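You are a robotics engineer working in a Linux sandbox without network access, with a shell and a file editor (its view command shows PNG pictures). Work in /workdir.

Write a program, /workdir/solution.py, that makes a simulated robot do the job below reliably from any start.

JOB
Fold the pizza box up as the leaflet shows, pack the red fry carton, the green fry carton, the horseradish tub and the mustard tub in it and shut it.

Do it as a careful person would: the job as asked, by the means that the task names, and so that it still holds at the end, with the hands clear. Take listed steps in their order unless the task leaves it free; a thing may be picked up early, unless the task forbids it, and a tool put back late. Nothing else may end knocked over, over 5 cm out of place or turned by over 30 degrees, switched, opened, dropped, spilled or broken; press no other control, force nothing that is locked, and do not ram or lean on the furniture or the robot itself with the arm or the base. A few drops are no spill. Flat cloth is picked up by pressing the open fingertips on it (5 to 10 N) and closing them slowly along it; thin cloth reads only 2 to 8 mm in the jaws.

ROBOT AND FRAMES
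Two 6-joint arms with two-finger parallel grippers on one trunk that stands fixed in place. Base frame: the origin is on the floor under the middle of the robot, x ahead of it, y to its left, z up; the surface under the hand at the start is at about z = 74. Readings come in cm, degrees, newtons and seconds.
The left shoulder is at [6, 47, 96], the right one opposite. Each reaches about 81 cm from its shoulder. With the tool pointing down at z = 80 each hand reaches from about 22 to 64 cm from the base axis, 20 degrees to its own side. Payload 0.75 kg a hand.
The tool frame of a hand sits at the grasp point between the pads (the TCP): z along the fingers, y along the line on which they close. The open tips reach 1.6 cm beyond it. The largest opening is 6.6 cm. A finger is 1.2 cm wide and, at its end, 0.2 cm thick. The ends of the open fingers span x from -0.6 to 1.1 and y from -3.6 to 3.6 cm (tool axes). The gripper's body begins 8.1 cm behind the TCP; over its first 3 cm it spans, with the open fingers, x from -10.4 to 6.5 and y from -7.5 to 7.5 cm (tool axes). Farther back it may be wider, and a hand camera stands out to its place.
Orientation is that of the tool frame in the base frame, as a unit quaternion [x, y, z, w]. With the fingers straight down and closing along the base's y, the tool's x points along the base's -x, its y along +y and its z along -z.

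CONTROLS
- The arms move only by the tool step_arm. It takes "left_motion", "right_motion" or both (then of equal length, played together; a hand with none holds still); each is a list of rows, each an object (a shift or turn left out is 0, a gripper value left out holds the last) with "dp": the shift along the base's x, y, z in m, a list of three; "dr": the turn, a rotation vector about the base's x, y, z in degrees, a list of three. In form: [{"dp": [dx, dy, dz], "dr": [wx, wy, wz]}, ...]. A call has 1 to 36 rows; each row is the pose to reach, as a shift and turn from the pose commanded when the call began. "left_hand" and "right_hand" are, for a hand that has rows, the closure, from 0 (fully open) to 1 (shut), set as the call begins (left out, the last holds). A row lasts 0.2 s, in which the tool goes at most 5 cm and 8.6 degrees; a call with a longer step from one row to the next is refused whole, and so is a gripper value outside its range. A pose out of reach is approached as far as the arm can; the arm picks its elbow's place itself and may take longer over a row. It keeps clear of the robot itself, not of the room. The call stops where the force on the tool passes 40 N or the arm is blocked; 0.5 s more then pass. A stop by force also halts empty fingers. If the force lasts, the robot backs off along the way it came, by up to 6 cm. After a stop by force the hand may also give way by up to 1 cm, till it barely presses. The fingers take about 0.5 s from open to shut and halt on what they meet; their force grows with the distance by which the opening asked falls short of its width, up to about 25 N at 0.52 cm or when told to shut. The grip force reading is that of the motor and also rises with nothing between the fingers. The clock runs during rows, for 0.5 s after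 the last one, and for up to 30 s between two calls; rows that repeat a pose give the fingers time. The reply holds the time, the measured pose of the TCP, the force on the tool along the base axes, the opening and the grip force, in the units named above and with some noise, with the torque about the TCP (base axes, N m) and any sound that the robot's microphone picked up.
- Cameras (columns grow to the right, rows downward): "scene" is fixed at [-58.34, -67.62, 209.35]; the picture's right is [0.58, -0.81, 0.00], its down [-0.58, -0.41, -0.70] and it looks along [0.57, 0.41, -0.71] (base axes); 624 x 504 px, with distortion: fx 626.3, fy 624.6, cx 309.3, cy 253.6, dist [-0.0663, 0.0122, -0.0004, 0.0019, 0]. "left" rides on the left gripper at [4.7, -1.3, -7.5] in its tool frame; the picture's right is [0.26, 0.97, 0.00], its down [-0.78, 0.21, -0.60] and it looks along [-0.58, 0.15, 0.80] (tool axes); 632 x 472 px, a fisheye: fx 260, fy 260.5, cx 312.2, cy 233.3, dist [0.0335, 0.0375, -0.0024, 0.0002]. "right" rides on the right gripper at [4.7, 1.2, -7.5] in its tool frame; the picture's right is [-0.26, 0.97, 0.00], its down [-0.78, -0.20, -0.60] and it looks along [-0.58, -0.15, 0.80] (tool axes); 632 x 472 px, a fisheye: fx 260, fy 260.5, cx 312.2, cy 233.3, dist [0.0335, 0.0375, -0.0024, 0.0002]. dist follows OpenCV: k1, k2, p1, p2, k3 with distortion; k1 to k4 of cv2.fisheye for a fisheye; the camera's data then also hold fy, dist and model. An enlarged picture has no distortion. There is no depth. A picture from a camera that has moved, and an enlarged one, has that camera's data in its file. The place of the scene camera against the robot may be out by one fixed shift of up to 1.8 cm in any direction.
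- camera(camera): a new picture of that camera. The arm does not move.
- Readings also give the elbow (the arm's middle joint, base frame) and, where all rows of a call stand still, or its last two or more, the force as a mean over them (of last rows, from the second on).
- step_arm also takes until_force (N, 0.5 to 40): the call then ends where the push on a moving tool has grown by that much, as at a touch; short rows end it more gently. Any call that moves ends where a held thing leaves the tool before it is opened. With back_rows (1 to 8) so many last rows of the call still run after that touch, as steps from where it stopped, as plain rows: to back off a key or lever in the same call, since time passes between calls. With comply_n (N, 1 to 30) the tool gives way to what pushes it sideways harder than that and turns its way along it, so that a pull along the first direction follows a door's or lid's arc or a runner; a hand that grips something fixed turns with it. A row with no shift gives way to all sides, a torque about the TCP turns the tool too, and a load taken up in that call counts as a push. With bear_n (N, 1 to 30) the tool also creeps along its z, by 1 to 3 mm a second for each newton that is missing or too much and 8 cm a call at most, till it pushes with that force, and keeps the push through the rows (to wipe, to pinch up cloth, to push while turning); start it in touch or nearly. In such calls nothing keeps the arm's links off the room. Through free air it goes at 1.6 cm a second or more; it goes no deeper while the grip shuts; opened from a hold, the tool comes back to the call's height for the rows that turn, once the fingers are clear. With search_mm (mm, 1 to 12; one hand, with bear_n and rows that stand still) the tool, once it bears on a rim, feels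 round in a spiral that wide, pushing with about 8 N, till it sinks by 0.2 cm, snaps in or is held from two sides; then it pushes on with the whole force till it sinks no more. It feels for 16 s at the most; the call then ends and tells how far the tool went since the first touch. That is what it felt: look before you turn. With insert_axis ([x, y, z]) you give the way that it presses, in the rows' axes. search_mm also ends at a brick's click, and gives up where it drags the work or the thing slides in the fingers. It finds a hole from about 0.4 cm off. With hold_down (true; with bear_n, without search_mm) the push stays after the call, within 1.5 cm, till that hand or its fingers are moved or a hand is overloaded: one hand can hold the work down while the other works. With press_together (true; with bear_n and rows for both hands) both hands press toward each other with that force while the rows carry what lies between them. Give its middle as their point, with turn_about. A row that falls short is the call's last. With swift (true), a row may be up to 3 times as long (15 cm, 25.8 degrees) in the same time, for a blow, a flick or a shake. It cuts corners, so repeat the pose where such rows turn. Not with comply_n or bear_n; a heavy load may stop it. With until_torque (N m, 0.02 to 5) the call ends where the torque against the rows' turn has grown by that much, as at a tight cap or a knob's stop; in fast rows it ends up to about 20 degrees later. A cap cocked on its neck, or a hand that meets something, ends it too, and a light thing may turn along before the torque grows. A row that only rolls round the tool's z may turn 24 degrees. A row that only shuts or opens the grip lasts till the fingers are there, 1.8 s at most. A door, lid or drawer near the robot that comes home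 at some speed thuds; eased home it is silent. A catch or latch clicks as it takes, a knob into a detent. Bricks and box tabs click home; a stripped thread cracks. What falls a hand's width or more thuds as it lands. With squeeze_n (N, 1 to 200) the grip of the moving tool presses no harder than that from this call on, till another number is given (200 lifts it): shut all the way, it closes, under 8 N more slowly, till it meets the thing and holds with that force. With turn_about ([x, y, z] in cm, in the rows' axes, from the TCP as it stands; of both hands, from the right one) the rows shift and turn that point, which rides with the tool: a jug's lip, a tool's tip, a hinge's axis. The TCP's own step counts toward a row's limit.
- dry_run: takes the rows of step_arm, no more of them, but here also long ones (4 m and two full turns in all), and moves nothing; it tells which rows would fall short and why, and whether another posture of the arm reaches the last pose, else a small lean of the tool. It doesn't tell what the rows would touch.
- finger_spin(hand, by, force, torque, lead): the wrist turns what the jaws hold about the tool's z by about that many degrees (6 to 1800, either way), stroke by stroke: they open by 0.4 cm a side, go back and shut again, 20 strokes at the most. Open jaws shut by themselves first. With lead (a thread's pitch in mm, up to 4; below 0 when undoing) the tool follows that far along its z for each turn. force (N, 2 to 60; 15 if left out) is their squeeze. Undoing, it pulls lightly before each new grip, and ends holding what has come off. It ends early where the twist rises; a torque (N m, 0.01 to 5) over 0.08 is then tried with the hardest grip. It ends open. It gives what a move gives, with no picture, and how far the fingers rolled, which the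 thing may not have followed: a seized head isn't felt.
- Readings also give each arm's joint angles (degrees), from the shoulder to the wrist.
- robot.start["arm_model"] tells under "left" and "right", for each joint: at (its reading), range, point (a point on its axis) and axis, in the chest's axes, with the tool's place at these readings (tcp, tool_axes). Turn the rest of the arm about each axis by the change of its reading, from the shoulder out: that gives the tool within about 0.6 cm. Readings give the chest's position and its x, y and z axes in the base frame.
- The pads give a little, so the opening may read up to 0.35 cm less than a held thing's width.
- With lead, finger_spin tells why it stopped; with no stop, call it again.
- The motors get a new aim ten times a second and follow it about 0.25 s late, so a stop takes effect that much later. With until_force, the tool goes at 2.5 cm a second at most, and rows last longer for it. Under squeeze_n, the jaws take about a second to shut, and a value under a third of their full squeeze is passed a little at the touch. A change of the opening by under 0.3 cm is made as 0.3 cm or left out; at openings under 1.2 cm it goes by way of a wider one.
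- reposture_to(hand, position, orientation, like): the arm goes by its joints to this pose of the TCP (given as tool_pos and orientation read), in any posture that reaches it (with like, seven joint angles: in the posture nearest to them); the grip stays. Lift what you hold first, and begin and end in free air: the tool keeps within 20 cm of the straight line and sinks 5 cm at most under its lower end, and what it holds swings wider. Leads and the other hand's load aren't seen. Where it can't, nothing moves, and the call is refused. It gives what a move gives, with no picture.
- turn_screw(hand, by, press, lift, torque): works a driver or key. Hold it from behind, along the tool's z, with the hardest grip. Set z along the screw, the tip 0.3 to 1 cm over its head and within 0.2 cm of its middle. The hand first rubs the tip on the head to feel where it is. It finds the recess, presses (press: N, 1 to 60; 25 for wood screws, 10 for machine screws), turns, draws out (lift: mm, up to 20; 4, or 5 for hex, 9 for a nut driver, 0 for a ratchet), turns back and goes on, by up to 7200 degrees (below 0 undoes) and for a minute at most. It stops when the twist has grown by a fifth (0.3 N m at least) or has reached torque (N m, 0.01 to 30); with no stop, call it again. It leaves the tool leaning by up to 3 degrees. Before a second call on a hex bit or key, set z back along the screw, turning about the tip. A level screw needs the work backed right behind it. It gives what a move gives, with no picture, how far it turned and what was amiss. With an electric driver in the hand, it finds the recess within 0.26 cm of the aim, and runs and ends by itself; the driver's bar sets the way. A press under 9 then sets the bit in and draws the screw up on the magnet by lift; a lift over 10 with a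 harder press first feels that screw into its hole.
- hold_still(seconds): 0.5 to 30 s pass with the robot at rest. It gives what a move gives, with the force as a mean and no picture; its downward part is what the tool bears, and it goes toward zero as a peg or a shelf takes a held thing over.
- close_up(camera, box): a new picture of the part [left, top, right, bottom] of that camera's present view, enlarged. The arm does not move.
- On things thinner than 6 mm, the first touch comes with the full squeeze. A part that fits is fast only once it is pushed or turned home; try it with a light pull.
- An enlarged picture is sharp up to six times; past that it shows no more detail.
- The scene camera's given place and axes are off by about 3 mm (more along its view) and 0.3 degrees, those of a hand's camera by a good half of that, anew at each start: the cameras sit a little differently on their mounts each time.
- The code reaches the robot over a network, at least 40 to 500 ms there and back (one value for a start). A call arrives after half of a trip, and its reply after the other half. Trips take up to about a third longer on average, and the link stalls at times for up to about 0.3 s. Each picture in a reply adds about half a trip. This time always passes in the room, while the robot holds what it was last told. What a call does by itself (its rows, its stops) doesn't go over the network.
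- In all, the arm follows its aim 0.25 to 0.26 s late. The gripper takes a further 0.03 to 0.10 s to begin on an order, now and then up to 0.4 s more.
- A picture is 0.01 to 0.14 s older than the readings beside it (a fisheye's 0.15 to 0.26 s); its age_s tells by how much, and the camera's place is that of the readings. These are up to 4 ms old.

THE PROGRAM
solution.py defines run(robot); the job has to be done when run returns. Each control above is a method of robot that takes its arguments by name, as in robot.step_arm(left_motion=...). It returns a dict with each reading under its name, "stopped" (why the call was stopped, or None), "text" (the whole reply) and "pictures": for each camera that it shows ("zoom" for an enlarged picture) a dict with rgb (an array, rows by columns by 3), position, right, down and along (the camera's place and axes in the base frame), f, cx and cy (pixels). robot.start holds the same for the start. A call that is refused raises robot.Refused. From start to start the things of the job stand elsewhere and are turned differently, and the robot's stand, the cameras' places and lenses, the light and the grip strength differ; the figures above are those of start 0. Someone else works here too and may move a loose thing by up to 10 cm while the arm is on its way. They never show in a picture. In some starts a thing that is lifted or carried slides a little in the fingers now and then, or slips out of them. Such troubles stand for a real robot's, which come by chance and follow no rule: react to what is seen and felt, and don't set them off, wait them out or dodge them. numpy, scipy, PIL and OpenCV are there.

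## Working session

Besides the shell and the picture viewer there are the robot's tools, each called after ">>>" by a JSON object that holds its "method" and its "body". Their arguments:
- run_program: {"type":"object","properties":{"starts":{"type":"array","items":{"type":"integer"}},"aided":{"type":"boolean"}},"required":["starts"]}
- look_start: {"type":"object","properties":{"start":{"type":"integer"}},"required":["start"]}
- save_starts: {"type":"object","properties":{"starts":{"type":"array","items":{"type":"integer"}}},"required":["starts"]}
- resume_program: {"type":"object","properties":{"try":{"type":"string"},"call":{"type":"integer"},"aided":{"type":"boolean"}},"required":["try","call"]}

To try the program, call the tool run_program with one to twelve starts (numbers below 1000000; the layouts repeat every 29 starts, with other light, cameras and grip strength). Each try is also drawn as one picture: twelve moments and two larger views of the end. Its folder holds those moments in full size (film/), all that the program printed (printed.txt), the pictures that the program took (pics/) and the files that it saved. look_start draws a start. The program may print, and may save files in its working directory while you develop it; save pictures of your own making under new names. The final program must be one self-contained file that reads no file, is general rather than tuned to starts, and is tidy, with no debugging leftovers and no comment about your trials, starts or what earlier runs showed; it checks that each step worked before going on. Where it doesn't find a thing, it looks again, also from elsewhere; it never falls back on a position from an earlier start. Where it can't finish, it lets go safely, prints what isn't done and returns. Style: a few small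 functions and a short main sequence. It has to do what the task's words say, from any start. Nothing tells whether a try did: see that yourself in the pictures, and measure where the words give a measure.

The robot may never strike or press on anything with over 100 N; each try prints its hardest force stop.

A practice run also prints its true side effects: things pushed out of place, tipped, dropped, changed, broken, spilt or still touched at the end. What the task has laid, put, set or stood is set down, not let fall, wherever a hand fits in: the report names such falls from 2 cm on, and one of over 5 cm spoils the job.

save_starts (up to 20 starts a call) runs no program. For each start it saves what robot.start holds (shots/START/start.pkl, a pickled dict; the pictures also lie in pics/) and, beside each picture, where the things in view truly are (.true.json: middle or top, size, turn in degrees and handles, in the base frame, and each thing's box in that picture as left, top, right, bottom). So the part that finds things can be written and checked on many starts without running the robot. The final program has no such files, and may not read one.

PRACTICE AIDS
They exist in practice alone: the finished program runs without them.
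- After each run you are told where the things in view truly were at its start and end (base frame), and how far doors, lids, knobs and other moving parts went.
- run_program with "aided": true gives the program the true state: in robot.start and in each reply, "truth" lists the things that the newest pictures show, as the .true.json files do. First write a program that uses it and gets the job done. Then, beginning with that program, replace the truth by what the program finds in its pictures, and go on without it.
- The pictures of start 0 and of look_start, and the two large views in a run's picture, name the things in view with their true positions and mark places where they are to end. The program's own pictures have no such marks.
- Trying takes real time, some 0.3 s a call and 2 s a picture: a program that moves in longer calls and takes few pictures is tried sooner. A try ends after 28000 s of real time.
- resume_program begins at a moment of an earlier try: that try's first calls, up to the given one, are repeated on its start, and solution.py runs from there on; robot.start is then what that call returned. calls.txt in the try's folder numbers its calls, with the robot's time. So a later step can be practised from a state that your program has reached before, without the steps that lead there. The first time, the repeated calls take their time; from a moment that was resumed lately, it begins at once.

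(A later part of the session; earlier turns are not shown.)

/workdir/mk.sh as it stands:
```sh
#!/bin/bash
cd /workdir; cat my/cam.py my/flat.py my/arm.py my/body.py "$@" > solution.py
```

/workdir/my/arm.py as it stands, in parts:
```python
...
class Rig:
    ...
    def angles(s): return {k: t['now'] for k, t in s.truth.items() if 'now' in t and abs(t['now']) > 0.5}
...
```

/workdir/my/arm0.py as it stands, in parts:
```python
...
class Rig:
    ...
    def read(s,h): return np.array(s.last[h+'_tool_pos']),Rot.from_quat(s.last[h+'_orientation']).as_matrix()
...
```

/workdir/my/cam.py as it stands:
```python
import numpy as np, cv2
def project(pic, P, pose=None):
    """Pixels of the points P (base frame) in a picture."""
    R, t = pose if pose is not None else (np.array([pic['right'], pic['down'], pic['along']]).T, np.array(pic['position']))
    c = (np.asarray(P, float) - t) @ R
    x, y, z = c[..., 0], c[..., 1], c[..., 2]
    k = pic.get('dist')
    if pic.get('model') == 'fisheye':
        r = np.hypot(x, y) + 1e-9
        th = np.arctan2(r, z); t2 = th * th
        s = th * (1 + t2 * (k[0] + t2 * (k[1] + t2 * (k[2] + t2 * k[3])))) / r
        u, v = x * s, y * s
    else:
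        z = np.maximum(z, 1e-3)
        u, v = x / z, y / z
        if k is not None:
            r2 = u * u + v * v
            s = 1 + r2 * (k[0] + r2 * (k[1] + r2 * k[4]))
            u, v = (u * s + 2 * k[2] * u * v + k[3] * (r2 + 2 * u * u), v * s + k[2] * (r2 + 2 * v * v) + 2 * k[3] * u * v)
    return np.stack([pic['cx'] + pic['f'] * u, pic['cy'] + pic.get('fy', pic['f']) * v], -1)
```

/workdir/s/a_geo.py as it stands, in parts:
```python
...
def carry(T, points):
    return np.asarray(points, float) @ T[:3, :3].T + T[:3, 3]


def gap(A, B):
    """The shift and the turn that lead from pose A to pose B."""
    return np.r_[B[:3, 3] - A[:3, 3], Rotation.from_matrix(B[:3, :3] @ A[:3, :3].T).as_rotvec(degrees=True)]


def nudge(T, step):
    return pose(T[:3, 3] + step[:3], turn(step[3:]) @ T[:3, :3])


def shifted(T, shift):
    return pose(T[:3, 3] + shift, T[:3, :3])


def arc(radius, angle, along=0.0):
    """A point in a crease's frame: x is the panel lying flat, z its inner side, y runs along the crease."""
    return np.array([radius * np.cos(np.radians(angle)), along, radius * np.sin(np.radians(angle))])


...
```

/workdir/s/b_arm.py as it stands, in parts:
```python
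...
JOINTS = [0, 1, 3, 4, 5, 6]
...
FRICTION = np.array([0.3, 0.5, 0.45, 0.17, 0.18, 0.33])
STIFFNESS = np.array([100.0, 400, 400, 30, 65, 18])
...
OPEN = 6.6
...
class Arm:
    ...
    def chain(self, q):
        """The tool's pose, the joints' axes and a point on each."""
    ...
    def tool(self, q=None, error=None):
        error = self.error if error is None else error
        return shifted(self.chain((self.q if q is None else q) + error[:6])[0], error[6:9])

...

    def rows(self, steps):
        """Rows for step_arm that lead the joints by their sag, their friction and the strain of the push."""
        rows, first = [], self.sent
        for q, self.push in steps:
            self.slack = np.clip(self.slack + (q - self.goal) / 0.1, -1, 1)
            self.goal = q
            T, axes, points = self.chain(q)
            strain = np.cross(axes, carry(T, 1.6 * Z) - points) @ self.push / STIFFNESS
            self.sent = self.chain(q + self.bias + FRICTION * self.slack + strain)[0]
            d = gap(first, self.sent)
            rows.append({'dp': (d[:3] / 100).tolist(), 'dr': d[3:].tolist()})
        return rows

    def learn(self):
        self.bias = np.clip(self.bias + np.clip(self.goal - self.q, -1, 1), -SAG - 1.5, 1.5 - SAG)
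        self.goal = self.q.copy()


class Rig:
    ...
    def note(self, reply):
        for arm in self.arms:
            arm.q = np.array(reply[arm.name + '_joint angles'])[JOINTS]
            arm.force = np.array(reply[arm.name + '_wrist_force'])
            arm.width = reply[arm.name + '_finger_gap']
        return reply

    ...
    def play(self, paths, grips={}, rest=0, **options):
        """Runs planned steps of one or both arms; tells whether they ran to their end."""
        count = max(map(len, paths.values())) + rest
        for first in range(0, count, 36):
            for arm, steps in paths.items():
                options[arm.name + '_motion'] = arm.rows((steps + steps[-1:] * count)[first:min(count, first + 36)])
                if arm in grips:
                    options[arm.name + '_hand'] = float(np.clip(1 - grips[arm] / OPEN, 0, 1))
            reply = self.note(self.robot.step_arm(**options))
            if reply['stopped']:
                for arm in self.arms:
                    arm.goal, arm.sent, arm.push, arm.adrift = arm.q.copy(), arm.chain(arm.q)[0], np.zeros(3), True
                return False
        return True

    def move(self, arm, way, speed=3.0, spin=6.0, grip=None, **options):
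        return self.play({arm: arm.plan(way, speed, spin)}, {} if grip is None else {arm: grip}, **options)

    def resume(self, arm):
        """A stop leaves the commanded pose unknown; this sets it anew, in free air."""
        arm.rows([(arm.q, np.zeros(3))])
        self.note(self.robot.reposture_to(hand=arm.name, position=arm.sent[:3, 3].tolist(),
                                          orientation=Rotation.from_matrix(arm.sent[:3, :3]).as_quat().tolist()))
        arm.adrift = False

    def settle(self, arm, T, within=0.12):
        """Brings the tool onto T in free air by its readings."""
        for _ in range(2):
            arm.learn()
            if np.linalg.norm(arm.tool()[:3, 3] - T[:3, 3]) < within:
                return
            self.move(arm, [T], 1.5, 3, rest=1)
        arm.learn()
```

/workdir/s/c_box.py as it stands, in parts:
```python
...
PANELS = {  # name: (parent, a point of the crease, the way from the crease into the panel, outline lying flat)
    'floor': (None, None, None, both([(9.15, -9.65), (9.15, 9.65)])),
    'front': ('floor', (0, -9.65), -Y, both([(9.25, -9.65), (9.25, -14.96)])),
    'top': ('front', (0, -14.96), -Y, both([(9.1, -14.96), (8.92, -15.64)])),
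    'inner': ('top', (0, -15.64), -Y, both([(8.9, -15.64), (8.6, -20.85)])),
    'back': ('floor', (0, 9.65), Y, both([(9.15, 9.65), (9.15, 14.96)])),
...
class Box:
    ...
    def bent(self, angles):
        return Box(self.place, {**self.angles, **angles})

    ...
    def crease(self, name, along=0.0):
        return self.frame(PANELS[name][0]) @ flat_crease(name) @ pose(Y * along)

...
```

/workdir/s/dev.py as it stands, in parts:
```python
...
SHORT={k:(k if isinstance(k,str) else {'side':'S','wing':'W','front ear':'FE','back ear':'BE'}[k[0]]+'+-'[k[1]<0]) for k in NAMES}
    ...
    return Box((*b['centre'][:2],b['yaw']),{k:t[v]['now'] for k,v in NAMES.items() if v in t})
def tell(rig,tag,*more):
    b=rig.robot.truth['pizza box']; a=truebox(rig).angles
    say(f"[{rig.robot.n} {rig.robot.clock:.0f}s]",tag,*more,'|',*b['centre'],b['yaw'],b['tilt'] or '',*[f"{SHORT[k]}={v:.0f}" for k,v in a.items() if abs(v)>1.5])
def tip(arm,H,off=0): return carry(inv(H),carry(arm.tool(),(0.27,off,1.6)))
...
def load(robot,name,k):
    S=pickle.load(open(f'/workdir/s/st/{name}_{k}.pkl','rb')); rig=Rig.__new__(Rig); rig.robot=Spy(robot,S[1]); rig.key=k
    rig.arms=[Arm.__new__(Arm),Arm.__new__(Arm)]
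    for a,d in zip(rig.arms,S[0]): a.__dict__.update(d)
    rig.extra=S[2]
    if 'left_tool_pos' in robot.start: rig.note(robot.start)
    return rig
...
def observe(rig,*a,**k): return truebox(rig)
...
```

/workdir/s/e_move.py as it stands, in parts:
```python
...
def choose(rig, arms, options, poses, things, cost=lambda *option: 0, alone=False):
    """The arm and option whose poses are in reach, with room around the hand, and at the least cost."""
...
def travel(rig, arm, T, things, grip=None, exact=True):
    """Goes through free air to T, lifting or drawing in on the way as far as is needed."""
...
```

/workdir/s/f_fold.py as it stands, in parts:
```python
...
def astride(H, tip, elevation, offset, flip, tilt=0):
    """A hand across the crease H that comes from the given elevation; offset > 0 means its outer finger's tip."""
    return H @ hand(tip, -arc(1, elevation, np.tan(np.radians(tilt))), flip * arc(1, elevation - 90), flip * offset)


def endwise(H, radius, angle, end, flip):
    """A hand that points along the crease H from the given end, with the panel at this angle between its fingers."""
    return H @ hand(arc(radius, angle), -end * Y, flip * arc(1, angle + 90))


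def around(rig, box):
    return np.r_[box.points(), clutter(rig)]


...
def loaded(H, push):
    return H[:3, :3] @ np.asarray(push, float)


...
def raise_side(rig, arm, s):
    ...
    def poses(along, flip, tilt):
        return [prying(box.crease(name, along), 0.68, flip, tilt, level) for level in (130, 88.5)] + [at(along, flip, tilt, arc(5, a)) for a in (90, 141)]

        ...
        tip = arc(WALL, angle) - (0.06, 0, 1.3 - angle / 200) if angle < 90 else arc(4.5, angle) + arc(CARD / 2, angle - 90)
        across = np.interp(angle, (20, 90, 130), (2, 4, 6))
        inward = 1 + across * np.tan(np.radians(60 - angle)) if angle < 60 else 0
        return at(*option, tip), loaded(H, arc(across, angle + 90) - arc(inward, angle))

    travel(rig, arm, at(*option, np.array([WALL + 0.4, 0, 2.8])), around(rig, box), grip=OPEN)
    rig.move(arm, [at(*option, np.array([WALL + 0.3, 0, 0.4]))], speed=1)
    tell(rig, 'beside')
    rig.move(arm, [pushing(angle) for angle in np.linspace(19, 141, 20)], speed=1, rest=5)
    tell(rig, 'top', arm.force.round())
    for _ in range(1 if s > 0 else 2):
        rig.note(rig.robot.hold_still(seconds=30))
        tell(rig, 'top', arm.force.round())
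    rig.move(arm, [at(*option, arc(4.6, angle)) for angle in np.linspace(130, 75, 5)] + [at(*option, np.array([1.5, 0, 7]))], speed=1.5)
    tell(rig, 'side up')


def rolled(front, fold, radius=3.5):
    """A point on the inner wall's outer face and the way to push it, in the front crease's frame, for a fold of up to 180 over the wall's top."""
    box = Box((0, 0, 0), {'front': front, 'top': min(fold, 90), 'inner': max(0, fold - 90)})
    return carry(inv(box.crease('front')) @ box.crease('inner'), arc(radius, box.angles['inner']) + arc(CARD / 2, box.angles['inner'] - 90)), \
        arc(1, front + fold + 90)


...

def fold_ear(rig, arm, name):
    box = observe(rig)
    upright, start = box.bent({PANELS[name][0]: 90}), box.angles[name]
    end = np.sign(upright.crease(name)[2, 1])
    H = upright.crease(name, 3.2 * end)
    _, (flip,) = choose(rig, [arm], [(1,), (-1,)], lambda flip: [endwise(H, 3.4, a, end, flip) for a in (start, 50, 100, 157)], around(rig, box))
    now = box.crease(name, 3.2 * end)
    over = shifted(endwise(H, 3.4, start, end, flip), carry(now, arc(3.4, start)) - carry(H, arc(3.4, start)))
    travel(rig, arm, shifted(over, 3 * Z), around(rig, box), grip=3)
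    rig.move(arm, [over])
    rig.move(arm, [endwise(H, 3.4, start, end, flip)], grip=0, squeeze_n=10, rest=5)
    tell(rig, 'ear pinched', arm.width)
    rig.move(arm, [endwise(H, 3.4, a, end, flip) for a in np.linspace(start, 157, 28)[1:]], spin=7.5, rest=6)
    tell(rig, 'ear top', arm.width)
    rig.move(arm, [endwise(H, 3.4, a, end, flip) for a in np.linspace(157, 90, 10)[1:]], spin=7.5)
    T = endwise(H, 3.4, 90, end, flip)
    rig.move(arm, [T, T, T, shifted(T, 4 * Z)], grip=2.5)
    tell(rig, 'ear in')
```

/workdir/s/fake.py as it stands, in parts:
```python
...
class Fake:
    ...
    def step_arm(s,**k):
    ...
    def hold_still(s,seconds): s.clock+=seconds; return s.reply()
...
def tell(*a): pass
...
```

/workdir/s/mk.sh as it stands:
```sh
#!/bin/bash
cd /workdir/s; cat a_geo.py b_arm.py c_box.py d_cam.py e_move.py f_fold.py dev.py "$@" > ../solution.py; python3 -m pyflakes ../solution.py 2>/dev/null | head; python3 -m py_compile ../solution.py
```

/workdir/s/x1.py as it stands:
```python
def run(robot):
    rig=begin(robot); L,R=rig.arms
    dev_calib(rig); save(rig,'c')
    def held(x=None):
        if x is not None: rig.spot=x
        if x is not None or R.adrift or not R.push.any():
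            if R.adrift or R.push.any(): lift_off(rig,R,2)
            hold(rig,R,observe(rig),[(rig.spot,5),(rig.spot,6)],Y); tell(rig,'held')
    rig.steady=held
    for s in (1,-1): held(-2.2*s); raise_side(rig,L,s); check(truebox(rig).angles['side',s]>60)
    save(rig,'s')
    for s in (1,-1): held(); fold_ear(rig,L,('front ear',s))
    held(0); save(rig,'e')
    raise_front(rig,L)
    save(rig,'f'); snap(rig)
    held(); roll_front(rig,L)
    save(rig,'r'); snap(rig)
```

View /workdir/start0/pics/000_scene.png

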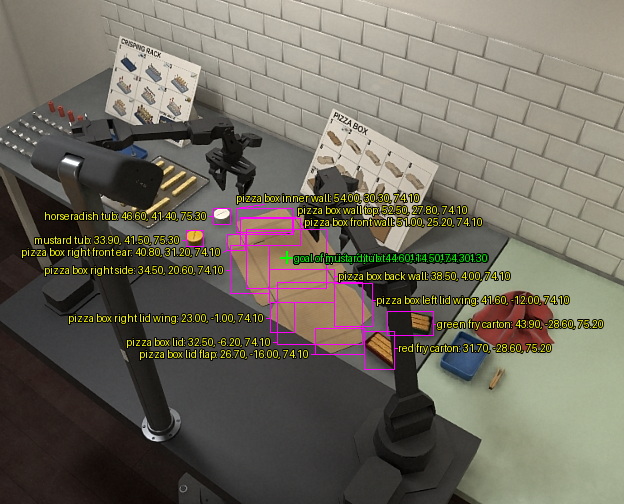

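```bash
cd /workdir; ls runs | tail -8; for d in runs/048_*; do echo $d; cat $d/res.txt | cut -c1-200; done; ls my; python3 - <<'E'
import json,glob
for f in glob.glob('/workdir/shots/5/pics/*scene*.true.json'):
    d=json.load(open(f))
    for t in d['things']: print(t)
E
```

```text
045_start12
045_start5
046_start10
046_start5
047_start10
047_start5
048_start10
048_start5
runs/048_start10
left [-0.86  0.04 -0.13  2.27 -0.76  3.41 -0.45  0.16  0.16  0.03 -0.03 -0.11 -0.12 -0.06 -0.06]
right [-0.44 -0.66  0.63  3.3   0.38  0.6   0.76 -0.49 -0.05 -0.31  0.09  0.06 -0.18 -0.1  -0.04]
saved c 40_7 at call 9
hold ((-2.2, 6), 120, 15, 1)
[12 25s] held | 39.8 7.1 74.1 174.0 
side (-5, 1, -5)
[16 38s] taken 5.85 | 39.8 7.1 74.1 174.0 
[17 41s] rocked 5.74 [-17.   8.  28.] | 39.8 7.1 74.1 174.0  S+=23
[18 44s] rocked 5.54 [-17.   9.  25.] | 39.8 7.1 74.1 174.0  S+=46
[20 48s] let go | 39.9 7.1 74.1 174.0  S+=19
[22 50s] beside | 39.9 7.1 74.1 174.0  S+=19
[23 56s] top [-10.   5.   8.] | 40.2 7.2 74.1 172.0  S+=141 FE+=-12 BE+=-12
[24 87s] top [-7.  2.  8.] | 40.3 7.1 74.1 172.0  S+=143 FE+=-18 BE+=-18
[25 89s] side up | 40.3 7.1 74.1 172.0  S+=85 FE+=-7 BE+=-7
hold ((2.2, 6), 105, 35, 1)
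[29 96s] held | 40.2 7.1 74.1 172.0  S+=85 FE+=-7 BE+=-7
side (7, 1, 5)
[32 108s] taken 5.91 | 40.2 7.1 74.1 172.0  S+=85 FE+=-7 BE+=-7
[33 110s] rocked 5.77 [15. -6. 17.] | 40.1 7.2 74.1 172.0  S+=85 FE+=-7 BE+=-7 S-=23
[34 113s] rocked 3.89 [-3.  5. 22.] | 40.2 7.2 74.1 172.0  S+=85 FE+=-7 BE+=-7 S-=7
[35 115s] let go | 40.1 7.2 74.1 172.0  S+=85 FE+=-7 BE+=-7 S-=7
[39 124s] taken 5.91 | 40.1 7.2 74.1 172.0  S+=85 FE+=-7 BE+=-7 S-=7
[40 127s] rocked 5.74 [16. -6. 16.] | 40.1 7.2 74.1 173.0  S+=85 FE+=-7 BE+=-7 S-=31
[41 130s] rocked 4.96 [10. -2. 10.] | 40.0 7.3 74.1 173.0  S+=85 FE+=-7 BE+=-7 S-=50
[43 134s] let go | 39.9 7.4 74.1 174.0  S+=85 FE+=-7 BE+=-7 S-=23
[47 139s] beside | 39.9 7.4 74.1 174.0  S+=85 FE+=-7 BE+=-7 S-=23
[48 145s] top [ 9. -2.  1.] | 39.1 8.0 74.1 178.0  S+=85 FE+=-7 BE+=-7 S-=134
[49 176s] top [6. 1. 1.] | 39.0 8.0 74.1 179.0  S+=85 FE+=-7 BE+=-7 S-=134
[50 206s] top [4. 1. 1.] | 39.0 8.0 74.1 179.0  S+=85 FE+=-7 BE+=-7 S-=134
[51 208s] side up | 39.0 8.0 74.1 179.0  S+=85 FE+=-7 BE+=-7 S-=80
saved s 40_7 at call 51
[56 220s] ear pinched 0.36 | 39.0 8.0 74.1 179.0  S+=89 FE+=-2 BE+=-7 S-=80
[57 227s] ear top 0.31 | 39.0 8.0 74.1 179.0  S+=88 FE+=150 BE+=-7 S-=80
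runs/048_start5
left [-0.18  0.72 -0.4  -1.2   1.26  0.05 -0.01 -0.19  0.34  0.08  0.12 -0.09 -0.07  0.01 -0.01]
right [ 0.41  0.44  0.03 -3.18  0.9  -0.05 -0.01  0.47  0.14  0.16  0.04  0.05 -0.05  0.08  0.04]
saved c 41_10 at call 9
hold ((-2.2, 6), 75, 35, 1)
[13 27s] held | 41.2 10.1 74.1 -168.0 
side (-3, 1, 0)
[16 39s] taken 6.01 | 41.2 10.1 74.1 -168.0 
[17 42s] rocked 5.88 [-16.   7.  26.] | 41.2 10.1 74.1 -168.0  S+=22
[18 45s] rocked 5.61 [-15.   6.  25.] | 41.2 10.1 74.1 -168.0  S+=46
[20 48s] let go | 41.4 10.0 74.1 -169.0  S+=20
[24 53s] beside | 41.4 10.0 74.1 -169.0  S+=20
[25 59s] top [-12.   7.  10.] | 41.4 10.0 74.1 -169.0  S+=144 FE+=-21 BE+=-21
[26 89s] top [-8.  3.  9.] | 41.5 10.0 74.1 -169.0  S+=147 FE+=-28 BE+=-28
[27 92s] side up | 41.5 10.0 74.1 -169.0  S+=88 FE+=-14 BE+=-13
hold ((2.2, 6), 105, 35, 1)
[30 98s] held | 41.5 9.9 74.1 -169.0  S+=88 FE+=-14 BE+=-13
side (7, 1, 5)
[35 111s] taken 5.85 | 41.5 9.9 74.1 -169.0  S+=88 FE+=-14 BE+=-13
[36 114s] rocked 5.74 [13. -5. 12.] | 41.2 10.1 74.1 -167.0  S+=88 FE+=-14 BE+=-13 S-=22
[37 116s] rocked 3.95 [-3.  4. 22.] | 41.2 10.1 74.1 -167.0  S+=88 FE+=-14 BE+=-13 S-=5
[38 118s] let go | 41.2 10.1 74.1 -167.0  S+=88 FE+=-14 BE+=-13 S-=5
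[43 127s] taken 5.78 | 41.2 10.1 74.1 -167.0  S+=88 FE+=-14 BE+=-13 S-=6
[44 130s] rocked 5.56 [16. -5. 14.] | 41.1 10.1 74.1 -167.0  S+=88 FE+=-14 BE+=-13 S-=28
[45 132s] rocked 4.93 [10.  0. 21.] | 41.0 10.1 74.1 -166.0  S+=88 FE+=-14 BE+=-13 S-=46
[47 137s] let go | 41.0 10.1 74.1 -166.0  S+=88 FE+=-14 BE+=-13 S-=20
[51 141s] beside | 41.0 10.1 74.1 -166.0  S+=88 FE+=-14 BE+=-13 S-=20
[52 147s] top [8. 0. 4.] | 40.5 10.4 74.1 -164.0  S+=88 FE+=-13 BE+=-13 S-=137 FE-=-4 BE-=-4
[53 178s] top [5. 1. 4.] | 40.4 10.4 74.1 -163.0  S+=88 FE+=-13 BE+=-13 S-=138 FE-=-7 BE-=-7
[54 208s] top [4. 3. 4.] | 40.4 10.3 74.1 -163.0  S+=88 FE+=-13 BE+=-13 S-=138 FE-=-7 BE-=-7
[55 210s] side up | 40.4 10.3 74.1 -163.0  S+=88 FE+=-13 BE+=-13 S-=82
saved s 41_10 at call 55
a.png
arm.py
arm0.py
body.py
cam.py
e1.py
e10.py
e2.py
e3.py
e4.py
e5.py
e6.py
e7.py
e8.py
e9.py
f.py
fitdata.pkl
flat.py
geo.py
handpics.pkl
lib.py
m0.png
m1.png
mont.py
rect.py
rect_raw.png
state_a5.pkl
state_b5.pkl
state_c5.pkl
state_w5.pkl
t1.py
t10.py
t11.py
t12.py
t2.py
t3.py
t4.py
t5.py
t6.py
t7.py
t8.py
t9.py
x.py
{'name': 'pizza box', 'centre': [41.1, 10.1, 74.1], 'size': [18.3, 19.3, 0.3], 'yaw': -168.0, 'tilt': 0, 'foot_top_z': [74.0, 74.3], 'box': [265, 266, 375, 343]}
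{'name': 'red fry carton', 'centre': [51.9, -34.3, 75.2], 'size': [5.4, 11.8, 2.4], 'yaw': -29.0, 'tilt': 0, 'foot_top_z': [74.0, 76.4], 'box': [314, 170, 360, 198]}
{'name': 'pizza box inside', 'top': [41.2, 9.9, 74.3], 'size': [15.6, 15.6], 'yaw': -168.0}
{'name': 'green fry carton', 'centre': [68.0, -22.2, 75.2], 'size': [5.4, 11.8, 2.4], 'yaw': 116.0, 'tilt': 0, 'foot_top_z': [74.0, 76.4], 'box': [236, 184, 284, 205]}
{'name': 'horseradish tub', 'centre': [34.0, 35.9, 75.3], 'size': [5.1, 5.1, 2.7], 'yaw': -116.0, 'tilt': 0, 'foot_top_z': [74.0, 76.7], 'box': [298, 398, 335, 437]}
{'name': 'mustard tub', 'centre': [47.6, 41.4, 75.3], 'size': [5.1, 5.1, 2.7], 'yaw': 103.0, 'tilt': 0, 'foot_top_z': [74.0, 76.7], 'box': [191, 401, 229, 440]}
{'name': 'pizza box front wall', 'centre': [38.6, 22.1, 74.1], 'moves': 'turns', 'axis': [0.98, 0.2, 0.0], 'pivot': [39.2, 19.5, 74.1], 'now': -0.0, 'shut_open': [90.0, 0.0], 'box': [258, 333, 373, 367]}
{'name': 'pizza box wall top', 'centre': [38.0, 25.1, 74.1], 'moves': 'turns', 'axis': [0.98, 0.2, 0.0], 'pivot': [38.1, 24.7, 74.1], 'now': -0.0, 'shut_open': [90.0, 0.0], 'box': [260, 355, 370, 369]}
{'name': 'pizza box inner wall', 'centre': [37.4, 27.9, 74.1], 'handles': [[37.0, 29.7, 74.1]], 'moves': 'turns', 'axis': [0.98, 0.2, 0.0], 'pivot': [37.9, 25.4, 74.1], 'now': -0.0, 'shut_open': [90.0, 0.0], 'box': [255, 359, 370, 395]}
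{'name': 'pizza box left front ear', 'centre': [50.2, 24.5, 74.1], 'handles': [[48.7, 26.5, 74.1]], 'moves': 'turns', 'axis': [0.98, 0.2, 0.0], 'pivot': [50.9, 21.6, 74.1], 'now': -0.0, 'shut_open': [90.0, 0.0], 'box': [230, 328, 264, 358]}
{'name': 'pizza box right front ear', 'centre': [27.1, 19.6, 74.1], 'handles': [[27.0, 21.9, 74.1]], 'moves': 'turns', 'axis': [0.98, 0.2, 0.0], 'pivot': [27.6, 16.8, 74.1], 'now': -0.0, 'shut_open': [90.0, 0.0], 'box': [373, 341, 404, 371]}
{'name': 'pizza box right back ear', 'centre': [32.1, -4.3, 74.1], 'handles': [[33.0, -6.5, 74.1]], 'moves': 'turns', 'axis': [-0.98, -0.2, 0.0], 'pivot': [31.4, -1.5, 74.1], 'now': 0.0, 'shut_open': [90.0, 0.0], 'box': [377, 257, 401, 276]}
{'name': 'pizza box left side', 'centre': [52.7, 12.5, 74.1], 'moves': 'turns', 'axis': [0.2, -0.98, 0.0], 'pivot': [50.1, 11.9, 74.1], 'now': 0.0, 'shut_open': [90.0, 0.0], 'box': [235, 265, 284, 332]}
{'name': 'pizza box right lid wing', 'centre': [35.6, -16.1, 74.1], 'handles': [[34.3, -17.6, 74.1]], 'moves': 'turns', 'axis': [-0.2, 0.98, 0.0], 'pivot': [37.6, -15.3, 74.1], 'now': 0.0, 'shut_open': [90.0, 0.0], 'box': [374, 215, 395, 257]}
{'name': 'pizza box right side', 'centre': [29.6, 7.6, 74.1], 'moves': 'turns', 'axis': [-0.2, 0.98, 0.0], 'pivot': [32.2, 8.2, 74.1], 'now': 0.0, 'shut_open': [90.0, 0.0], 'box': [373, 275, 405, 345]}
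{'name': 'pizza box back wall', 'centre': [43.7, -2.0, 74.1], 'moves': 'turns', 'axis': [-0.98, -0.2, 0.0], 'pivot': [43.1, 0.6, 74.1], 'now': -0.0, 'shut_open': [90.0, 0.0], 'box': [284, 251, 375, 274]}
```

```bash
cd /workdir/s && python3 - <<'E'
import re
s=open('b_arm.py').read()
old=s[s.index("    def rows(self, steps):"):s.index("    def learn(self):")]
new='''    def command(self, q, push):
        """The pose to send for a step: it leads the joints by their sag, their friction and the strain of the push."""
        self.slack = np.clip(self.slack + (q - self.goal) / 0.1, -1, 1)
        self.goal, self.push = q, push
        T, axes, points = self.chain(q)
        strain = np.cross(axes, carry(T, 1.6 * Z) - points) @ push / STIFFNESS
        return self.chain(q + self.bias + FRICTION * self.slack + strain)[0]

'''
s=s.replace(old,new)
old=s[s.index("        count = max(map(len, paths.values())) + rest"):s.index("            if reply['stopped']:")]
new='''        count = max(map(len, paths.values())) + rest
        marks = [[arm.sent for arm in paths]]
        for k in range(count):
            steps = [(A, gap(A, arm.command(*path[min(k, len(path) - 1)]))) for A, (arm, path) in zip(marks[-1], paths.items())]
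            n = 1 + int(max(max(np.linalg.norm(d[:3]) / 4.8, np.linalg.norm(d[3:]) / 8.4) for _, d in steps))
            marks += [[nudge(A, d * share) for A, d in steps] for share in np.arange(1, n + 1) / n]
        for first in range(1, len(marks), 36):
            for arm, poses in zip(paths, zip(*marks[first:first + 36])):
                options[arm.name + '_motion'] = [{'dp': (d[:3] / 100).tolist(), 'dr': d[3:].tolist()} for d in (gap(arm.sent, T) for T in poses)]
                arm.sent = poses[-1]
                if arm in grips:
                    options[arm.name + '_hand'] = float(np.clip(1 - grips[arm] / OPEN, 0, 1))
            reply = self.note(self.robot.step_arm(**options))
'''
s=s.replace(old,new)
s=s.replace("        arm.rows([(arm.q, np.zeros(3))])\n","        arm.sent = arm.command(arm.q, np.zeros(3))\n")
s=s.replace('''    def settle(self''','''    def insist(self, arm, way, within=0.12, most=22):
        """Pushes harder along the given way till the tool has got as far as it was sent."""
        for _ in range(4):
            T = arm.tool(arm.goal)
            short = (T[:3, 3] - arm.tool()[:3, 3]) @ way
            if short < within or arm.push @ way > most or not self.move(arm, [(T, arm.push + way * min(4, 5 * short + 0.5))], rest=1):
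                return

    def settle(self''')
open('b_arm.py','w').write(s)
s=open('f_fold.py').read()
s=s.replace("for a in (90, 141)]","for a in (90, 150)]")
s=s.replace('''np.linspace(19, 141, 20)], speed=1, rest=5)
    tell(rig, 'top', arm.force.round())
    for _ in range(1 if s > 0 else 2):
        rig.note(rig.robot.hold_still(seconds=30))
        tell(rig, 'top', arm.force.round())
''','''np.linspace(19, 150, 20)], speed=1, rest=1)
    tell(rig, 'top', arm.force.round())
    rig.insist(arm, -Z)
    tell(rig, 'top', arm.force.round(), arm.push)
    rig.note(rig.robot.hold_still(seconds=15))
    tell(rig, 'top', arm.force.round())
''')
old=s[s.index("def fold_ear"):]
new='''def fold_ear(rig, arm, name):
    box = observe(rig)
    upright, start = box.bent({PANELS[name][0]: 90}), box.angles[name]
    end = np.sign(upright.crease(name)[2, 1])
    H = upright.crease(name, 3.2 * end)
    _, (flip,) = choose(rig, [arm], [(1,), (-1,)], lambda flip: [endwise(H, 3.4, a, end, flip) for a in (20, 60, 100, 157)], around(rig, box))
    first = endwise(H, 3.4, 20, end, flip)
    over = shifted(first, carry(box.crease(name, 3.2 * end), arc(3.4, start)) - carry(H, arc(3.4, 20)))
    travel(rig, arm, shifted(over, 3 * Z), around(rig, box), grip=4.5)
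    rig.move(arm, [over, first], speed=1.5)
    rig.move(arm, [first], grip=0, squeeze_n=10, rest=5)
    tell(rig, 'ear pinched', arm.width)
    rig.move(arm, [endwise(H, 3.4, a, end, flip) for a in np.linspace(20, 157, 24)[1:]], spin=6.5, rest=6)
    tell(rig, 'ear top', arm.width)
    rig.note(rig.robot.hold_still(seconds=5))
    rig.move(arm, [endwise(H, 3.4, a, end, flip) for a in np.linspace(157, 90, 12)[1:]], spin=6.5)
    T = endwise(H, 3.4, 90, end, flip)
    rig.move(arm, [T, T, T, shifted(T, 4 * Z)], grip=2.5, squeeze_n=200)
    tell(rig, 'ear in')
'''
s=s.replace(old,new)
open('f_fold.py','w').write(s)
E
./mk.sh x1.py && python3 fake.py 5 10; rm -f res.txt
```

```text
hold ((-2.2, 6), 75, 35, 1)
side (-3, 1, 0)
hold ((2.2, 6), 105, 35, 1)
side (7, 1, 5)
hold ((0, 6), 90, 35, 1)
sweep (0, 1, 0)
5 ok 206 cpu 2.8
hold ((-2.2, 6), 120, 15, 1)
side (-7, 1, 0)
hold ((2.2, 6), 105, 35, 1)
side (7, 1, 5)
hold ((0, 6), 90, 35, 1)
sweep (0, 1, 0)
10 ok 204 cpu 3.0
```

>>> {"method": "run_program", "body": {"starts": [5,10], "aided": true}}

```text
start 5: the program ran to its end; ended at 260 s after 111 calls; force stops 0; side effects: none; picture: runs/049_start5/film.png
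truly, at the start (base frame, cm): pizza box middle [41.1, 10.1, 74.1], turned -168.0 degrees; red fry carton middle [51.9, -34.3, 75.2], turned -29.0 degrees; pizza box inside top [41.2, 9.9, 74.3], turned -168.0 degrees; green fry carton middle [68.0, -22.2, 75.2], turned 116.0 degrees; horseradish tub middle [34.0, 35.9, 75.3], turned -116.0 degrees; mustard tub middle [47.6, 41.4, 75.3], turned 103.0 degrees; pizza box front wall middle [38.6, 22.1, 74.1], turned to -0.0 degrees (shut 90.0, open 0.0); pizza box wall top middle [38.0, 25.1, 74.1], turned to -0.0 degrees (shut 90.0, open 0.0); pizza box inner wall middle [37.4, 27.9, 74.1], turned to -0.0 degrees (shut 90.0, open 0.0); pizza box left front ear middle [50.2, 24.5, 74.1], turned to -0.0 degrees (shut 90.0, open 0.0); pizza box right front ear middle [27.1, 19.6, 74.1], turned to -0.0 degrees (shut 90.0, open 0.0); pizza box right back ear middle [32.1, -4.3, 74.1], turned to 0.0 degrees (shut 90.0, open 0.0); pizza box left side middle [52.7, 12.5, 74.1], turned to 0.0 degrees (shut 90.0, open 0.0); pizza box right lid wing middle [35.6, -16.1, 74.1], turned to 0.0 degrees (shut 90.0, open 0.0); pizza box right side middle [29.6, 7.6, 74.1], turned to 0.0 degrees (shut 90.0, open 0.0); pizza box back wall middle [43.7, -2.0, 74.1], turned to -0.0 degrees (shut 90.0, open 0.0)
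truly, at the end (base frame, cm): pizza box middle [41.0, 11.1, 74.2], turned -165.0 degrees; red fry carton middle [51.9, -34.3, 75.2], turned -29.0 degrees; pizza box inside top [41.0, 11.0, 74.3], turned -165.0 degrees; green fry carton middle [68.0, -22.2, 75.2], turned 116.0 degrees; horseradish tub middle [34.0, 35.9, 75.3], turned -116.0 degrees; mustard tub middle [47.6, 41.4, 75.3], turned 103.0 degrees; pizza box inner wall middle [38.2, 21.7, 80.3], turned to 75.6 degrees (shut 90.0, open 0.0); pizza box back wall middle [44.1, -0.8, 74.2], turned to -0.1 degrees (shut 90.0, open 0.0); pizza box wall top middle [37.7, 23.7, 78.7], turned to 21.2 degrees (shut 90.0, open 0.0); pizza box front wall middle [38.1, 22.1, 76.2], turned to 51.7 degrees (shut 90.0, open 0.0); pizza box left front ear middle [44.6, 21.8, 76.8], turned to 88.9 degrees (shut 90.0, open 0.0); pizza box right front ear middle [32.6, 18.6, 76.8], turned to 89.2 degrees (shut 90.0, open 0.0); pizza box right back ear middle [33.7, -3.0, 76.8], turned to -30.1 degrees (shut 90.0, open 0.0); pizza box left back ear middle [54.1, 2.2, 76.8], turned to -27.3 degrees (shut 90.0, open 0.0); pizza box right side middle [32.1, 8.8, 76.8], turned to 90.6 degrees (shut 90.0, open 0.0); pizza box left side middle [49.8, 13.4, 76.8], turned to 89.6 degrees (shut 90.0, open 0.0)
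truly, parts that move: pizza box front wall turns from 90 (shut) to 0 (open) degrees: -0 at the start, -0.2 to 90.6 on the way, 51.7 at the end; pizza box wall top turns from 90 (shut) to 0 (open) degrees: -0 at the start, -0 to 47.6 on the way, 21.2 at the end; pizza box inner wall turns from 90 (shut) to 0 (open) degrees: -0 at the start, -0.1 to 132.9 on the way, 75.6 at the end; pizza box left front ear turns from 90 (shut) to 0 (open) degrees: -0 at the start, -53.9 to 151.5 on the way, 88.9 at the end; pizza box right front ear turns from 90 (shut) to 0 (open) degrees: -0 at the start, -56.2 to 151.5 on the way, 89.2 at the end; pizza box right back ear turns from 90 (shut) to 0 (open) degrees: 0 at the start, -56.1 to 0.1 on the way, -30.1 at the end; pizza box left side turns from 90 (shut) to 0 (open) degrees: 0 at the start, 0 to 153.5 on the way, 89.6 at the end; pizza box right lid wing turns from 90 (shut) to 0 (open) degrees: 0 at the start, 0 to 0 on the way, 0 at the end

start 10: the program ran to its end; ended at 271 s after 113 calls; force stops 0; side effects: none; picture: runs/049_start10/film.png
truly, at the start (base frame, cm): pizza box middle [39.8, 7.1, 74.1], turned 174.0 degrees; red fry carton middle [46.9, -33.6, 75.2], turned -67.0 degrees; pizza box inside top [39.8, 7.0, 74.3], turned 174.0 degrees; green fry carton middle [64.3, -25.5, 75.2], turned -145.0 degrees; horseradish tub middle [37.9, 39.4, 75.3], turned 161.0 degrees; mustard tub middle [61.9, 28.0, 75.3], turned 138.0 degrees; pizza box lid middle [37.2, -16.9, 74.1], turned to 0.0 degrees (shut 90.0, open 0.0); pizza box right lid wing middle [26.4, -16.0, 74.1], turned to 0.0 degrees (shut 90.0, open 0.0); pizza box back wall middle [38.4, -5.1, 74.1], turned to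 -0.0 degrees (shut 90.0, open 0.0); pizza box right back ear middle [26.7, -3.8, 74.1], turned to 0.0 degrees (shut 90.0, open 0.0); pizza box right front ear middle [29.4, 20.6, 74.1], turned to -0.0 degrees (shut 90.0, open 0.0); pizza box lid flap middle [35.9, -28.1, 74.1], turned to 0.0 degrees (shut 90.0, open 0.0); pizza box right side middle [28.0, 8.4, 74.1], turned to -0.0 degrees (shut 90.0, open 0.0); pizza box left lid wing middle [47.8, -18.4, 74.1], turned to 0.0 degrees (shut 90.0, open 0.0); pizza box front wall middle [41.1, 19.4, 74.1], turned to -0.0 degrees (shut 90.0, open 0.0); pizza box wall top middle [41.5, 22.3, 74.1], turned to -0.0 degrees (shut 90.0, open 0.0)
truly, at the end (base frame, cm): pizza box middle [39.1, 8.8, 74.2], turned 180.0 degrees; red fry carton middle [46.9, -33.6, 75.2], turned -67.0 degrees; pizza box inside top [39.1, 8.6, 74.3], turned 180.0 degrees; green fry carton middle [64.3, -25.5, 75.2], turned -145.0 degrees; horseradish tub middle [37.9, 39.4, 75.3], turned 161.0 degrees; mustard tub middle [61.9, 28.0, 75.3], turned 138.0 degrees; pizza box inner wall middle [39.1, 19.7, 80.6], turned to 37.0 degrees (shut 90.0, open 0.0); pizza box back wall middle [39.1, -3.5, 74.2], turned to -0.0 degrees (shut 90.0, open 0.0); pizza box wall top middle [39.1, 21.8, 78.6], turned to 52.3 degrees (shut 90.0, open 0.0); pizza box front wall middle [39.1, 20.2, 76.2], turned to 50.4 degrees (shut 90.0, open 0.0); pizza box left front ear middle [45.6, 18.2, 77.1], turned to 88.9 degrees (shut 90.0, open 0.0); pizza box right front ear middle [32.9, 18.2, 76.8], turned to 89.4 degrees (shut 90.0, open 0.0); pizza box left back ear middle [48.5, -3.4, 76.8], turned to -0.8 degrees (shut 90.0, open 0.0); pizza box right back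 ear middle [28.9, -3.2, 76.8], turned to -20.5 degrees (shut 90.0, open 0.0); pizza box right side middle [29.9, 8.8, 76.8], turned to 89.5 degrees (shut 90.0, open 0.0); pizza box left side middle [48.5, 8.8, 76.8], turned to 84.1 degrees (shut 90.0, open 0.0)
truly, parts that move: pizza box lid turns from 90 (shut) to 0 (open) degrees: 0 at the start, -0.2 to 0 on the way, -0.1 at the end; pizza box right lid wing turns from 90 (shut) to 0 (open) degrees: 0 at the start, 0 to 0 on the way, 0 at the end; pizza box back wall turns from 90 (shut) to 0 (open) degrees: -0 at the start, -0 to 0.2 on the way, -0 at the end; pizza box right back ear turns from 90 (shut) to 0 (open) degrees: 0 at the start, -41.1 to 0.1 on the way, -20.5 at the end; pizza box right front ear turns from 90 (shut) to 0 (open) degrees: -0 at the start, -41.1 to 152.5 on the way, 89.4 at the end; pizza box lid flap turns from 90 (shut) to 0 (open) degrees: 0 at the start, 0 to 0 on the way, 0 at the end; pizza box right side turns from 90 (shut) to 0 (open) degrees: -0 at the start, -0 to 149.9 on the way, 89.5 at the end; pizza box left lid wing turns from 90 (shut) to 0 (open) degrees: 0 at the start, 0 to 0 on the way, 0 at the end
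```

```bash
cd /workdir; cat > s/res.sh <<'E'
#!/bin/bash
# res.sh run pattern-from
for d in /workdir/runs/$1_*; do echo "== $d"; sed -n "/${2:-.}/,\$p" $d/res.txt | cut -c1-${3:-170}; done
E
chmod +x s/res.sh; grep -h "top \[" runs/049_start5/res.txt runs/049_start10/res.txt| cut -c1-110; s/res.sh 049 "saved e" | sed 's/S+=.*BE-=[-0-9]*//'; ls runs/049_start5/pics | tail -3; cat my/mont.py
```

```text
[24 52s] top [-15.   6.  16.] | 41.6 10.1 74.1 -170.0  S+=145 FE+=-22 BE+=-22
[25 53s] top [-11.   4.  16.] [ 2.94  0.57 -6.55] | 41.6 10.1 74.1 -170.0  S+=148 FE+=-31 BE+=-31
[26 69s] top [-7.  1.  8.] | 41.7 10.1 74.1 -170.0  S+=154 FE+=-56 BE+=-56
[54 124s] top [ 4.  2. 10.] | 40.7 10.5 74.1 -166.0  S+=92 FE+=-30 BE+=-30 S-=138 FE-=-6 BE-=-6
[58 128s] top [ 7. -1. 15.] [ -2.93  -0.62 -14.2 ] | 40.7 10.5 74.1 -166.0  S+=92 FE+=-30 BE+=-30 S-=146 FE-=-
[59 144s] top [ 5. -2.  9.] | 40.7 10.5 74.1 -165.0  S+=92 FE+=-30 BE+=-30 S-=154 FE-=-54 BE-=-54
[27 59s] top [-12.   8.  14.] | 40.1 7.1 74.1 173.0  S+=144 FE+=-19 BE+=-19
[28 60s] top [-7.  4. 13.] [ 2.98 -0.31 -7.07] | 40.1 7.1 74.1 173.0  S+=147 FE+=-28 BE+=-28
[29 76s] top [-7.  3.  9.] | 40.2 7.1 74.1 173.0  S+=150 FE+=-41 BE+=-41
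[56 135s] top [ 6.  2. 10.] | 38.8 7.9 74.1 180.0  S+=89 FE+=-21 BE+=-21 S-=137 FE-=-4 BE-=-4
[57 136s] top [ 6.  2. 11.] [-2.99  0.21 -6.39] | 38.8 7.9 74.1 180.0  S+=89 FE+=-21 BE+=-21 S-=139 FE-=-8 BE-
[58 151s] top [ 6.  3. 10.] | 38.7 7.9 74.1 180.0  S+=89 FE+=-21 BE+=-21 S-=141 FE-=-13 BE-=-13
== /workdir/runs/049_start10
saved e 40_7 at call 81
sweep (0, 1, 0)
[86 228s] taken 5.91 | 38.8 7.9 74.1 -180.0  S+=89 FE+=90 BE+=-21 S-=84 FE-=89
[87 231s] rocked 5.82 [-10.  18.  32.] | 38.8 7.9 74.1 -180.0  top=11 inner=12 S+=89 FE+=90 BE+=-21 S-=84 FE-=89
[88 233s] rocked 5.57 [-10.  17.  26.] | 38.8 7.9 74.1 -180.0  top=11 inner=36 S+=89 FE+=90 BE+=-21 S-=84 FE-=89
[90 238s] let go | 38.8 7.9 74.1 -180.0  inner=14 S+=89 FE+=90 BE+=-21 S-=84 FE-=89
[92 240s] loose | 38.8 7.9 74.1 -180.0  inner=14 S+=89 FE+=90 BE+=-21 S-=84 FE-=89
[93 242s] sweep [-2.  1.  3.] | 38.8 7.9 74.1 -180.0  top=2 inner=16 S+=89 FE+=90 BE+=-21 S-=84 FE-=89
[94 245s] sweep [ 1.  4. -3.] | 38.8 7.9 74.1 -180.0  front=46 top=10 inner=29 S+=89 FE+=90 BE+=-21 S-=84 FE-=89
[95 248s] sweep [-5.  8.  1.] | 38.8 7.9 74.1 -180.0  front=90 top=6 inner=23 S+=89 FE+=90 BE+=-21 S-=84 FE-=90
[96 250s] sweep [-2.  7.  6.] | 38.8 7.9 74.1 -180.0  front=91 top=42 inner=36 S+=89 FE+=93 BE+=-21 S-=84 FE-=94
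[97 251s] sweep [ 1. -2.  9.] | 38.8 7.9 74.1 -180.0  front=88 top=60 inner=40 S+=89 FE+=90 BE+=-21 S-=84 FE-=93
[98 254s] front up | 38.8 7.9 74.1 -180.0  front=48 top=30 inner=18 S+=89 FE+=90 BE+=-21 S-=84 FE-=89
saved f 40_7 at call 98
[104 261s] over [-5.  8.  6.] | 38.8 7.9 74.1 -180.0  front=90 top=61 inner=36 S+=89 FE+=90 BE+=-20 S-=85 FE-=96
[105 262s] fold 105 5.35 [-7.  6.  7.] | 38.8 7.9 74.1 -180.0  front=90 top=72 inner=40 S+=89 FE+=90 BE+=-20 S-=87 FE-=95
[106 263s] fold 120 4.45 [-5.  3.  6.] | 38.8 7.9 74.1 -180.0  front=90 top=82 inner=40 S+=89 FE+=90 BE+=-20 S-=88 FE-=94
[107 264s] fold 135 3.58 [-0. -2.  7.] | 38.8 7.9 74.1 -180.0  front=88 top=89 inner=48 S+=89 FE+=90 BE+=-20 S-=89 FE-=90
STOP stopped in row 1 (left hand): the held thing left the tool; the commanded pose is now the measured one
[108 266s] fold 150 2.66 [-1. -1.  1.] | 38.8 7.9 74.1 -180.0  front=89 top=96 inner=55 S+=90 FE+=90 BE+=-20 S-=90 FE-=90
[109 267s] fold 165 1.99 [ 2. -7.  2.] | 38.8 7.9 74.1 180.0  front=89 top=96 inner=64 S+=90 FE+=90 BE+=-20 S-=90 FE-=90
[110 268s] fold 178 1.88 [ 4. -8. -2.] | 39.0 8.3 74.2 180.0  front=89 top=93 inner=69 S+=90 FE+=90 BE+=-20 S-=90 FE-=90
[111 269s] squeezed 1.76 clock: 269.3
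left_to [] | 39.1 8.2 74.2 180.0  front=89 top=88 inner=75 S+=90 FE+=90 BE+=-20 S-=89 FE-=90
[112 271s] rolled | 39.1 8.8 74.2 180.0  front=50 top=52 inner=37 S+=90 FE+=89 BE+=-20 S-=84 FE-=89
saved r 40_7 at call 112
== /workdir/runs/049_start5
saved e 41_10 at call 83
sweep (0, 1, 0)
[87 220s] taken 5.94 | 40.7 10.4 74.1 -165.0  
[88 222s] rocked 5.84 [-12.  16.  31.] | 40.7 10.4 74.1 -165.0  top=12 inner=12 
[89 225s] rocked 5.59 [-9. 16. 26.] | 40.7 10.4 74.1 -165.0  top=10 inner=39 
[91 229s] let go | 40.7 10.4 74.1 -165.0  inner=16 
[92 230s] loose | 40.7 10.4 74.1 -165.0  inner=16 
[93 232s] sweep [ 1. -0.  3.] | 40.7 10.4 74.1 -165.0  inner=16 
[94 235s] sweep [-5.  8.  1.] | 40.7 10.3 74.1 -165.0  front=34 top=15 inner=45 
[95 238s] sweep [-5.  8.  3.] | 40.7 10.3 74.1 -165.0  front=71 top=12 inner=62 
[96 240s] sweep [-5.  8.  4.] | 40.7 10.3 74.1 -165.0  front=82 top=12 inner=89 
[97 241s] sweep [-5.  4.  8.] | 40.7 10.3 74.1 -165.0  front=82 top=12 inner=108 
[98 243s] front up | 40.7 10.3 74.1 -165.0  front=43 inner=57 
saved f 41_10 at call 98
[102 249s] over [-6.  7.  4.] | 40.7 10.3 74.1 -165.0  front=90 top=8 inner=97 
[103 250s] fold 105 5.43 [-6.  7.  4.] | 40.7 10.3 74.1 -165.0  front=90 top=9 inner=108 
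[104 251s] fold 120 4.54 [-5.  6.  4.] | 40.7 10.3 74.1 -165.0  front=90 top=10 inner=119 
[105 252s] fold 135 3.72 [ 1. -3.  5.] | 40.7 10.3 74.1 -165.0  front=90 top=9 inner=132 
STOP stopped in row 1 (left hand): the held thing left the tool; the commanded pose is now the measured one
[106 254s] fold 150 2.74 [-2.  1.  1.] | 40.7 10.4 74.1 -165.0  front=90 top=19 inner=133 
[107 255s] fold 165 1.97 [ 4. -7. -1.] | 40.8 10.4 74.1 -165.0  front=90 top=28 inner=131 
[108 257s] fold 178 1.43 [ 6. -7. -2.] | 41.0 10.6 74.2 -165.0  front=91 top=38 inner=129 
[109 258s] squeezed 1.08 clock: 258.1
left_to [] | 41.1 10.4 74.2 -165.0  front=91 top=48 inner=126 
[110 260s] rolled | 41.0 11.1 74.2 -165.0  front=61 top=21 inner=77 
saved r 41_10 at call 110
127_zoom.png
139_zoom.json
139_zoom.png
import sys, glob
from PIL import Image, ImageDraw
def mont(fs,out,cols=3,scale=1.0):
    ims=[Image.open(f).convert('RGB') for f in fs]
    W=int(max(i.width for i in ims)*scale);H=int(max(i.height for i in ims)*scale)
    rows=(len(ims)+cols-1)//cols
    m=Image.new('RGB',(W*min(cols,len(ims)),H*rows))
    for j,(im,f) in enumerate(zip(ims,fs)):
        im=im.resize((int(im.width*scale),int(im.height*scale)),Image.LANCZOS)
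        ImageDraw.Draw(im).text((3,3),f.split('/')[-1],fill=(255,255,0))
        m.paste(im,((j%cols)*W,(j//cols)*H))
    m.save(out)
if __name__=='__main__':
    cols=int(sys.argv[1]);scale=float(sys.argv[2])
    mont(sys.argv[3:],'/workdir/my/a.png',cols,scale)
```

```bash
cd /workdir/s && cat > x2.py <<'E'
def run(robot):
    k='41_10' if abs(robot.start['pictures']['scene']['position'][0]-POS5)<.01 else '40_7'
E
python3 - <<'E'
import pickle
for n in (5,10):
    s=pickle.load(open(f'/workdir/shots/{n}/start.pkl','rb')); print(s['arm_model']['left']['range'], s['left_tool_pos'], s['pictures']['scene']['position'])
E
cat > x2.py <<'E'
def pick(robot,name):
    import glob
    q=np.array(robot.start['left_joint angles'])[JOINTS]
    fs=glob.glob(f'/workdir/s/st/{name}_*.pkl')
    f=min(fs,key=lambda f:np.abs(pickle.load(open(f,'rb'))[0][0]['q']-q).max())
    return load(robot,name,os.path.basename(f)[len(name)+1:-4])
def run(robot):
    rig=pick(robot,'f'); arm,R=rig.arms
    box = observe(rig)
    H = box.crease('front')
    def at(flip, inward, z, width, push=(0,0,0)):
        return astride(H, np.array([-inward,0,z]), 90, -width / 2, flip), loaded(H, push)
    def on(flip,front,fold,width,back=0):
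        tip,push=rolled(front,fold,3.4)
        return astride(H, tip + back * X, 90, -width / 2, flip), loaded(H, push * (0 if back else 3))
    _, (flip,) = choose(rig, [arm], [(1,), (-1,)], lambda flip: [on(flip, 50, 50, OPEN, 3)[0], on(flip, 90, 90, OPEN)[0], on(flip, 90, 180, 1)[0]], around(rig, box))
    travel(rig, arm, on(flip, 50, 50, OPEN, 3)[0], around(rig, box), grip=OPEN)
    rig.move(arm, [on(flip, *angles, OPEN) for angles in np.linspace((50, 50), (90, 90), 6)], speed=1.5)
    tell(rig, 'over', arm.force.round())
    rig.move(arm, [on(flip,90,90,4.4)], grip=4.4, speed=.5)
    tell(rig, 'narrow', arm.force.round())
    rig.move(arm, [at(flip,3.9,3,4.4,(0,0,-5))], speed=.7)
    tell(rig, 'down', arm.force.round())
    rig.move(arm, [at(flip,1.6,0.45,2,(0,0,-8)),at(flip,.8,0.45,1,(0,0,-5))], speed=.6,grip=0,squeeze_n=14,rest=2)
    tell(rig, 'closed', arm.width, arm.force.round(), tip(arm,H))
    for push,sq in ((0,200),(5,200),(0,200),(-10,12),(-22,12),(0,200)):
        w=arm.width+.2
        rig.move(arm,[at(flip,w-.14,.45,w,(0,0,push))],grip=0,squeeze_n=sq,rest=2)
        tell(rig,'push',push,sq,arm.width,arm.force.round(), tip(arm,H))
    T = arm.tool()
    rig.move(arm, [T, T, T, shifted(T, 6 * Z)], grip=4,squeeze_n=200)
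    tell(rig, 'rolled')
E
python3 - <<'E'
s=open('/workdir/s/x2.py').read()
i=s.index('def run'); open('/workdir/s/dev.py','a').write(s[:i]); open('/workdir/s/x2.py','w').write(s[i:])
s=open('/workdir/s/dev.py').read()
s=s.replace("""*[f"{SHORT[k]}={v:.0f}" for k,v in a.items() if abs(v)>1.5])""","""*[f"{SHORT[k]}={v:.0f}" for k,v in a.items() if abs(v-_was.get(k,0))>1.5]); _was.update({k:v for k,v in a.items() if abs(v-_was.get(k,0))>1.5})""").replace("def tell(","_was={}\ndef tell(")
open('/workdir/s/dev.py','w').write(s)
E
./mk.sh x2.py
```

```text
[[-175.0, 175.0], [-104.0, 70.0], [0.0, 0.0], [2.0, 178.0], [-175.0, 175.0], [-105.0, 126.0], [-175.0, 175.0]] [40.12, 23.31, 101.97] [ 20.98  77.56 133.7 ]
[[-175.0, 175.0], [-104.0, 70.0], [0.0, 0.0], [2.0, 178.0], [-175.0, 175.0], [-105.0, 126.0], [-175.0, 175.0]] [31.96, 15.21, 102.39] [ 10.66 -93.76 221.55]
```

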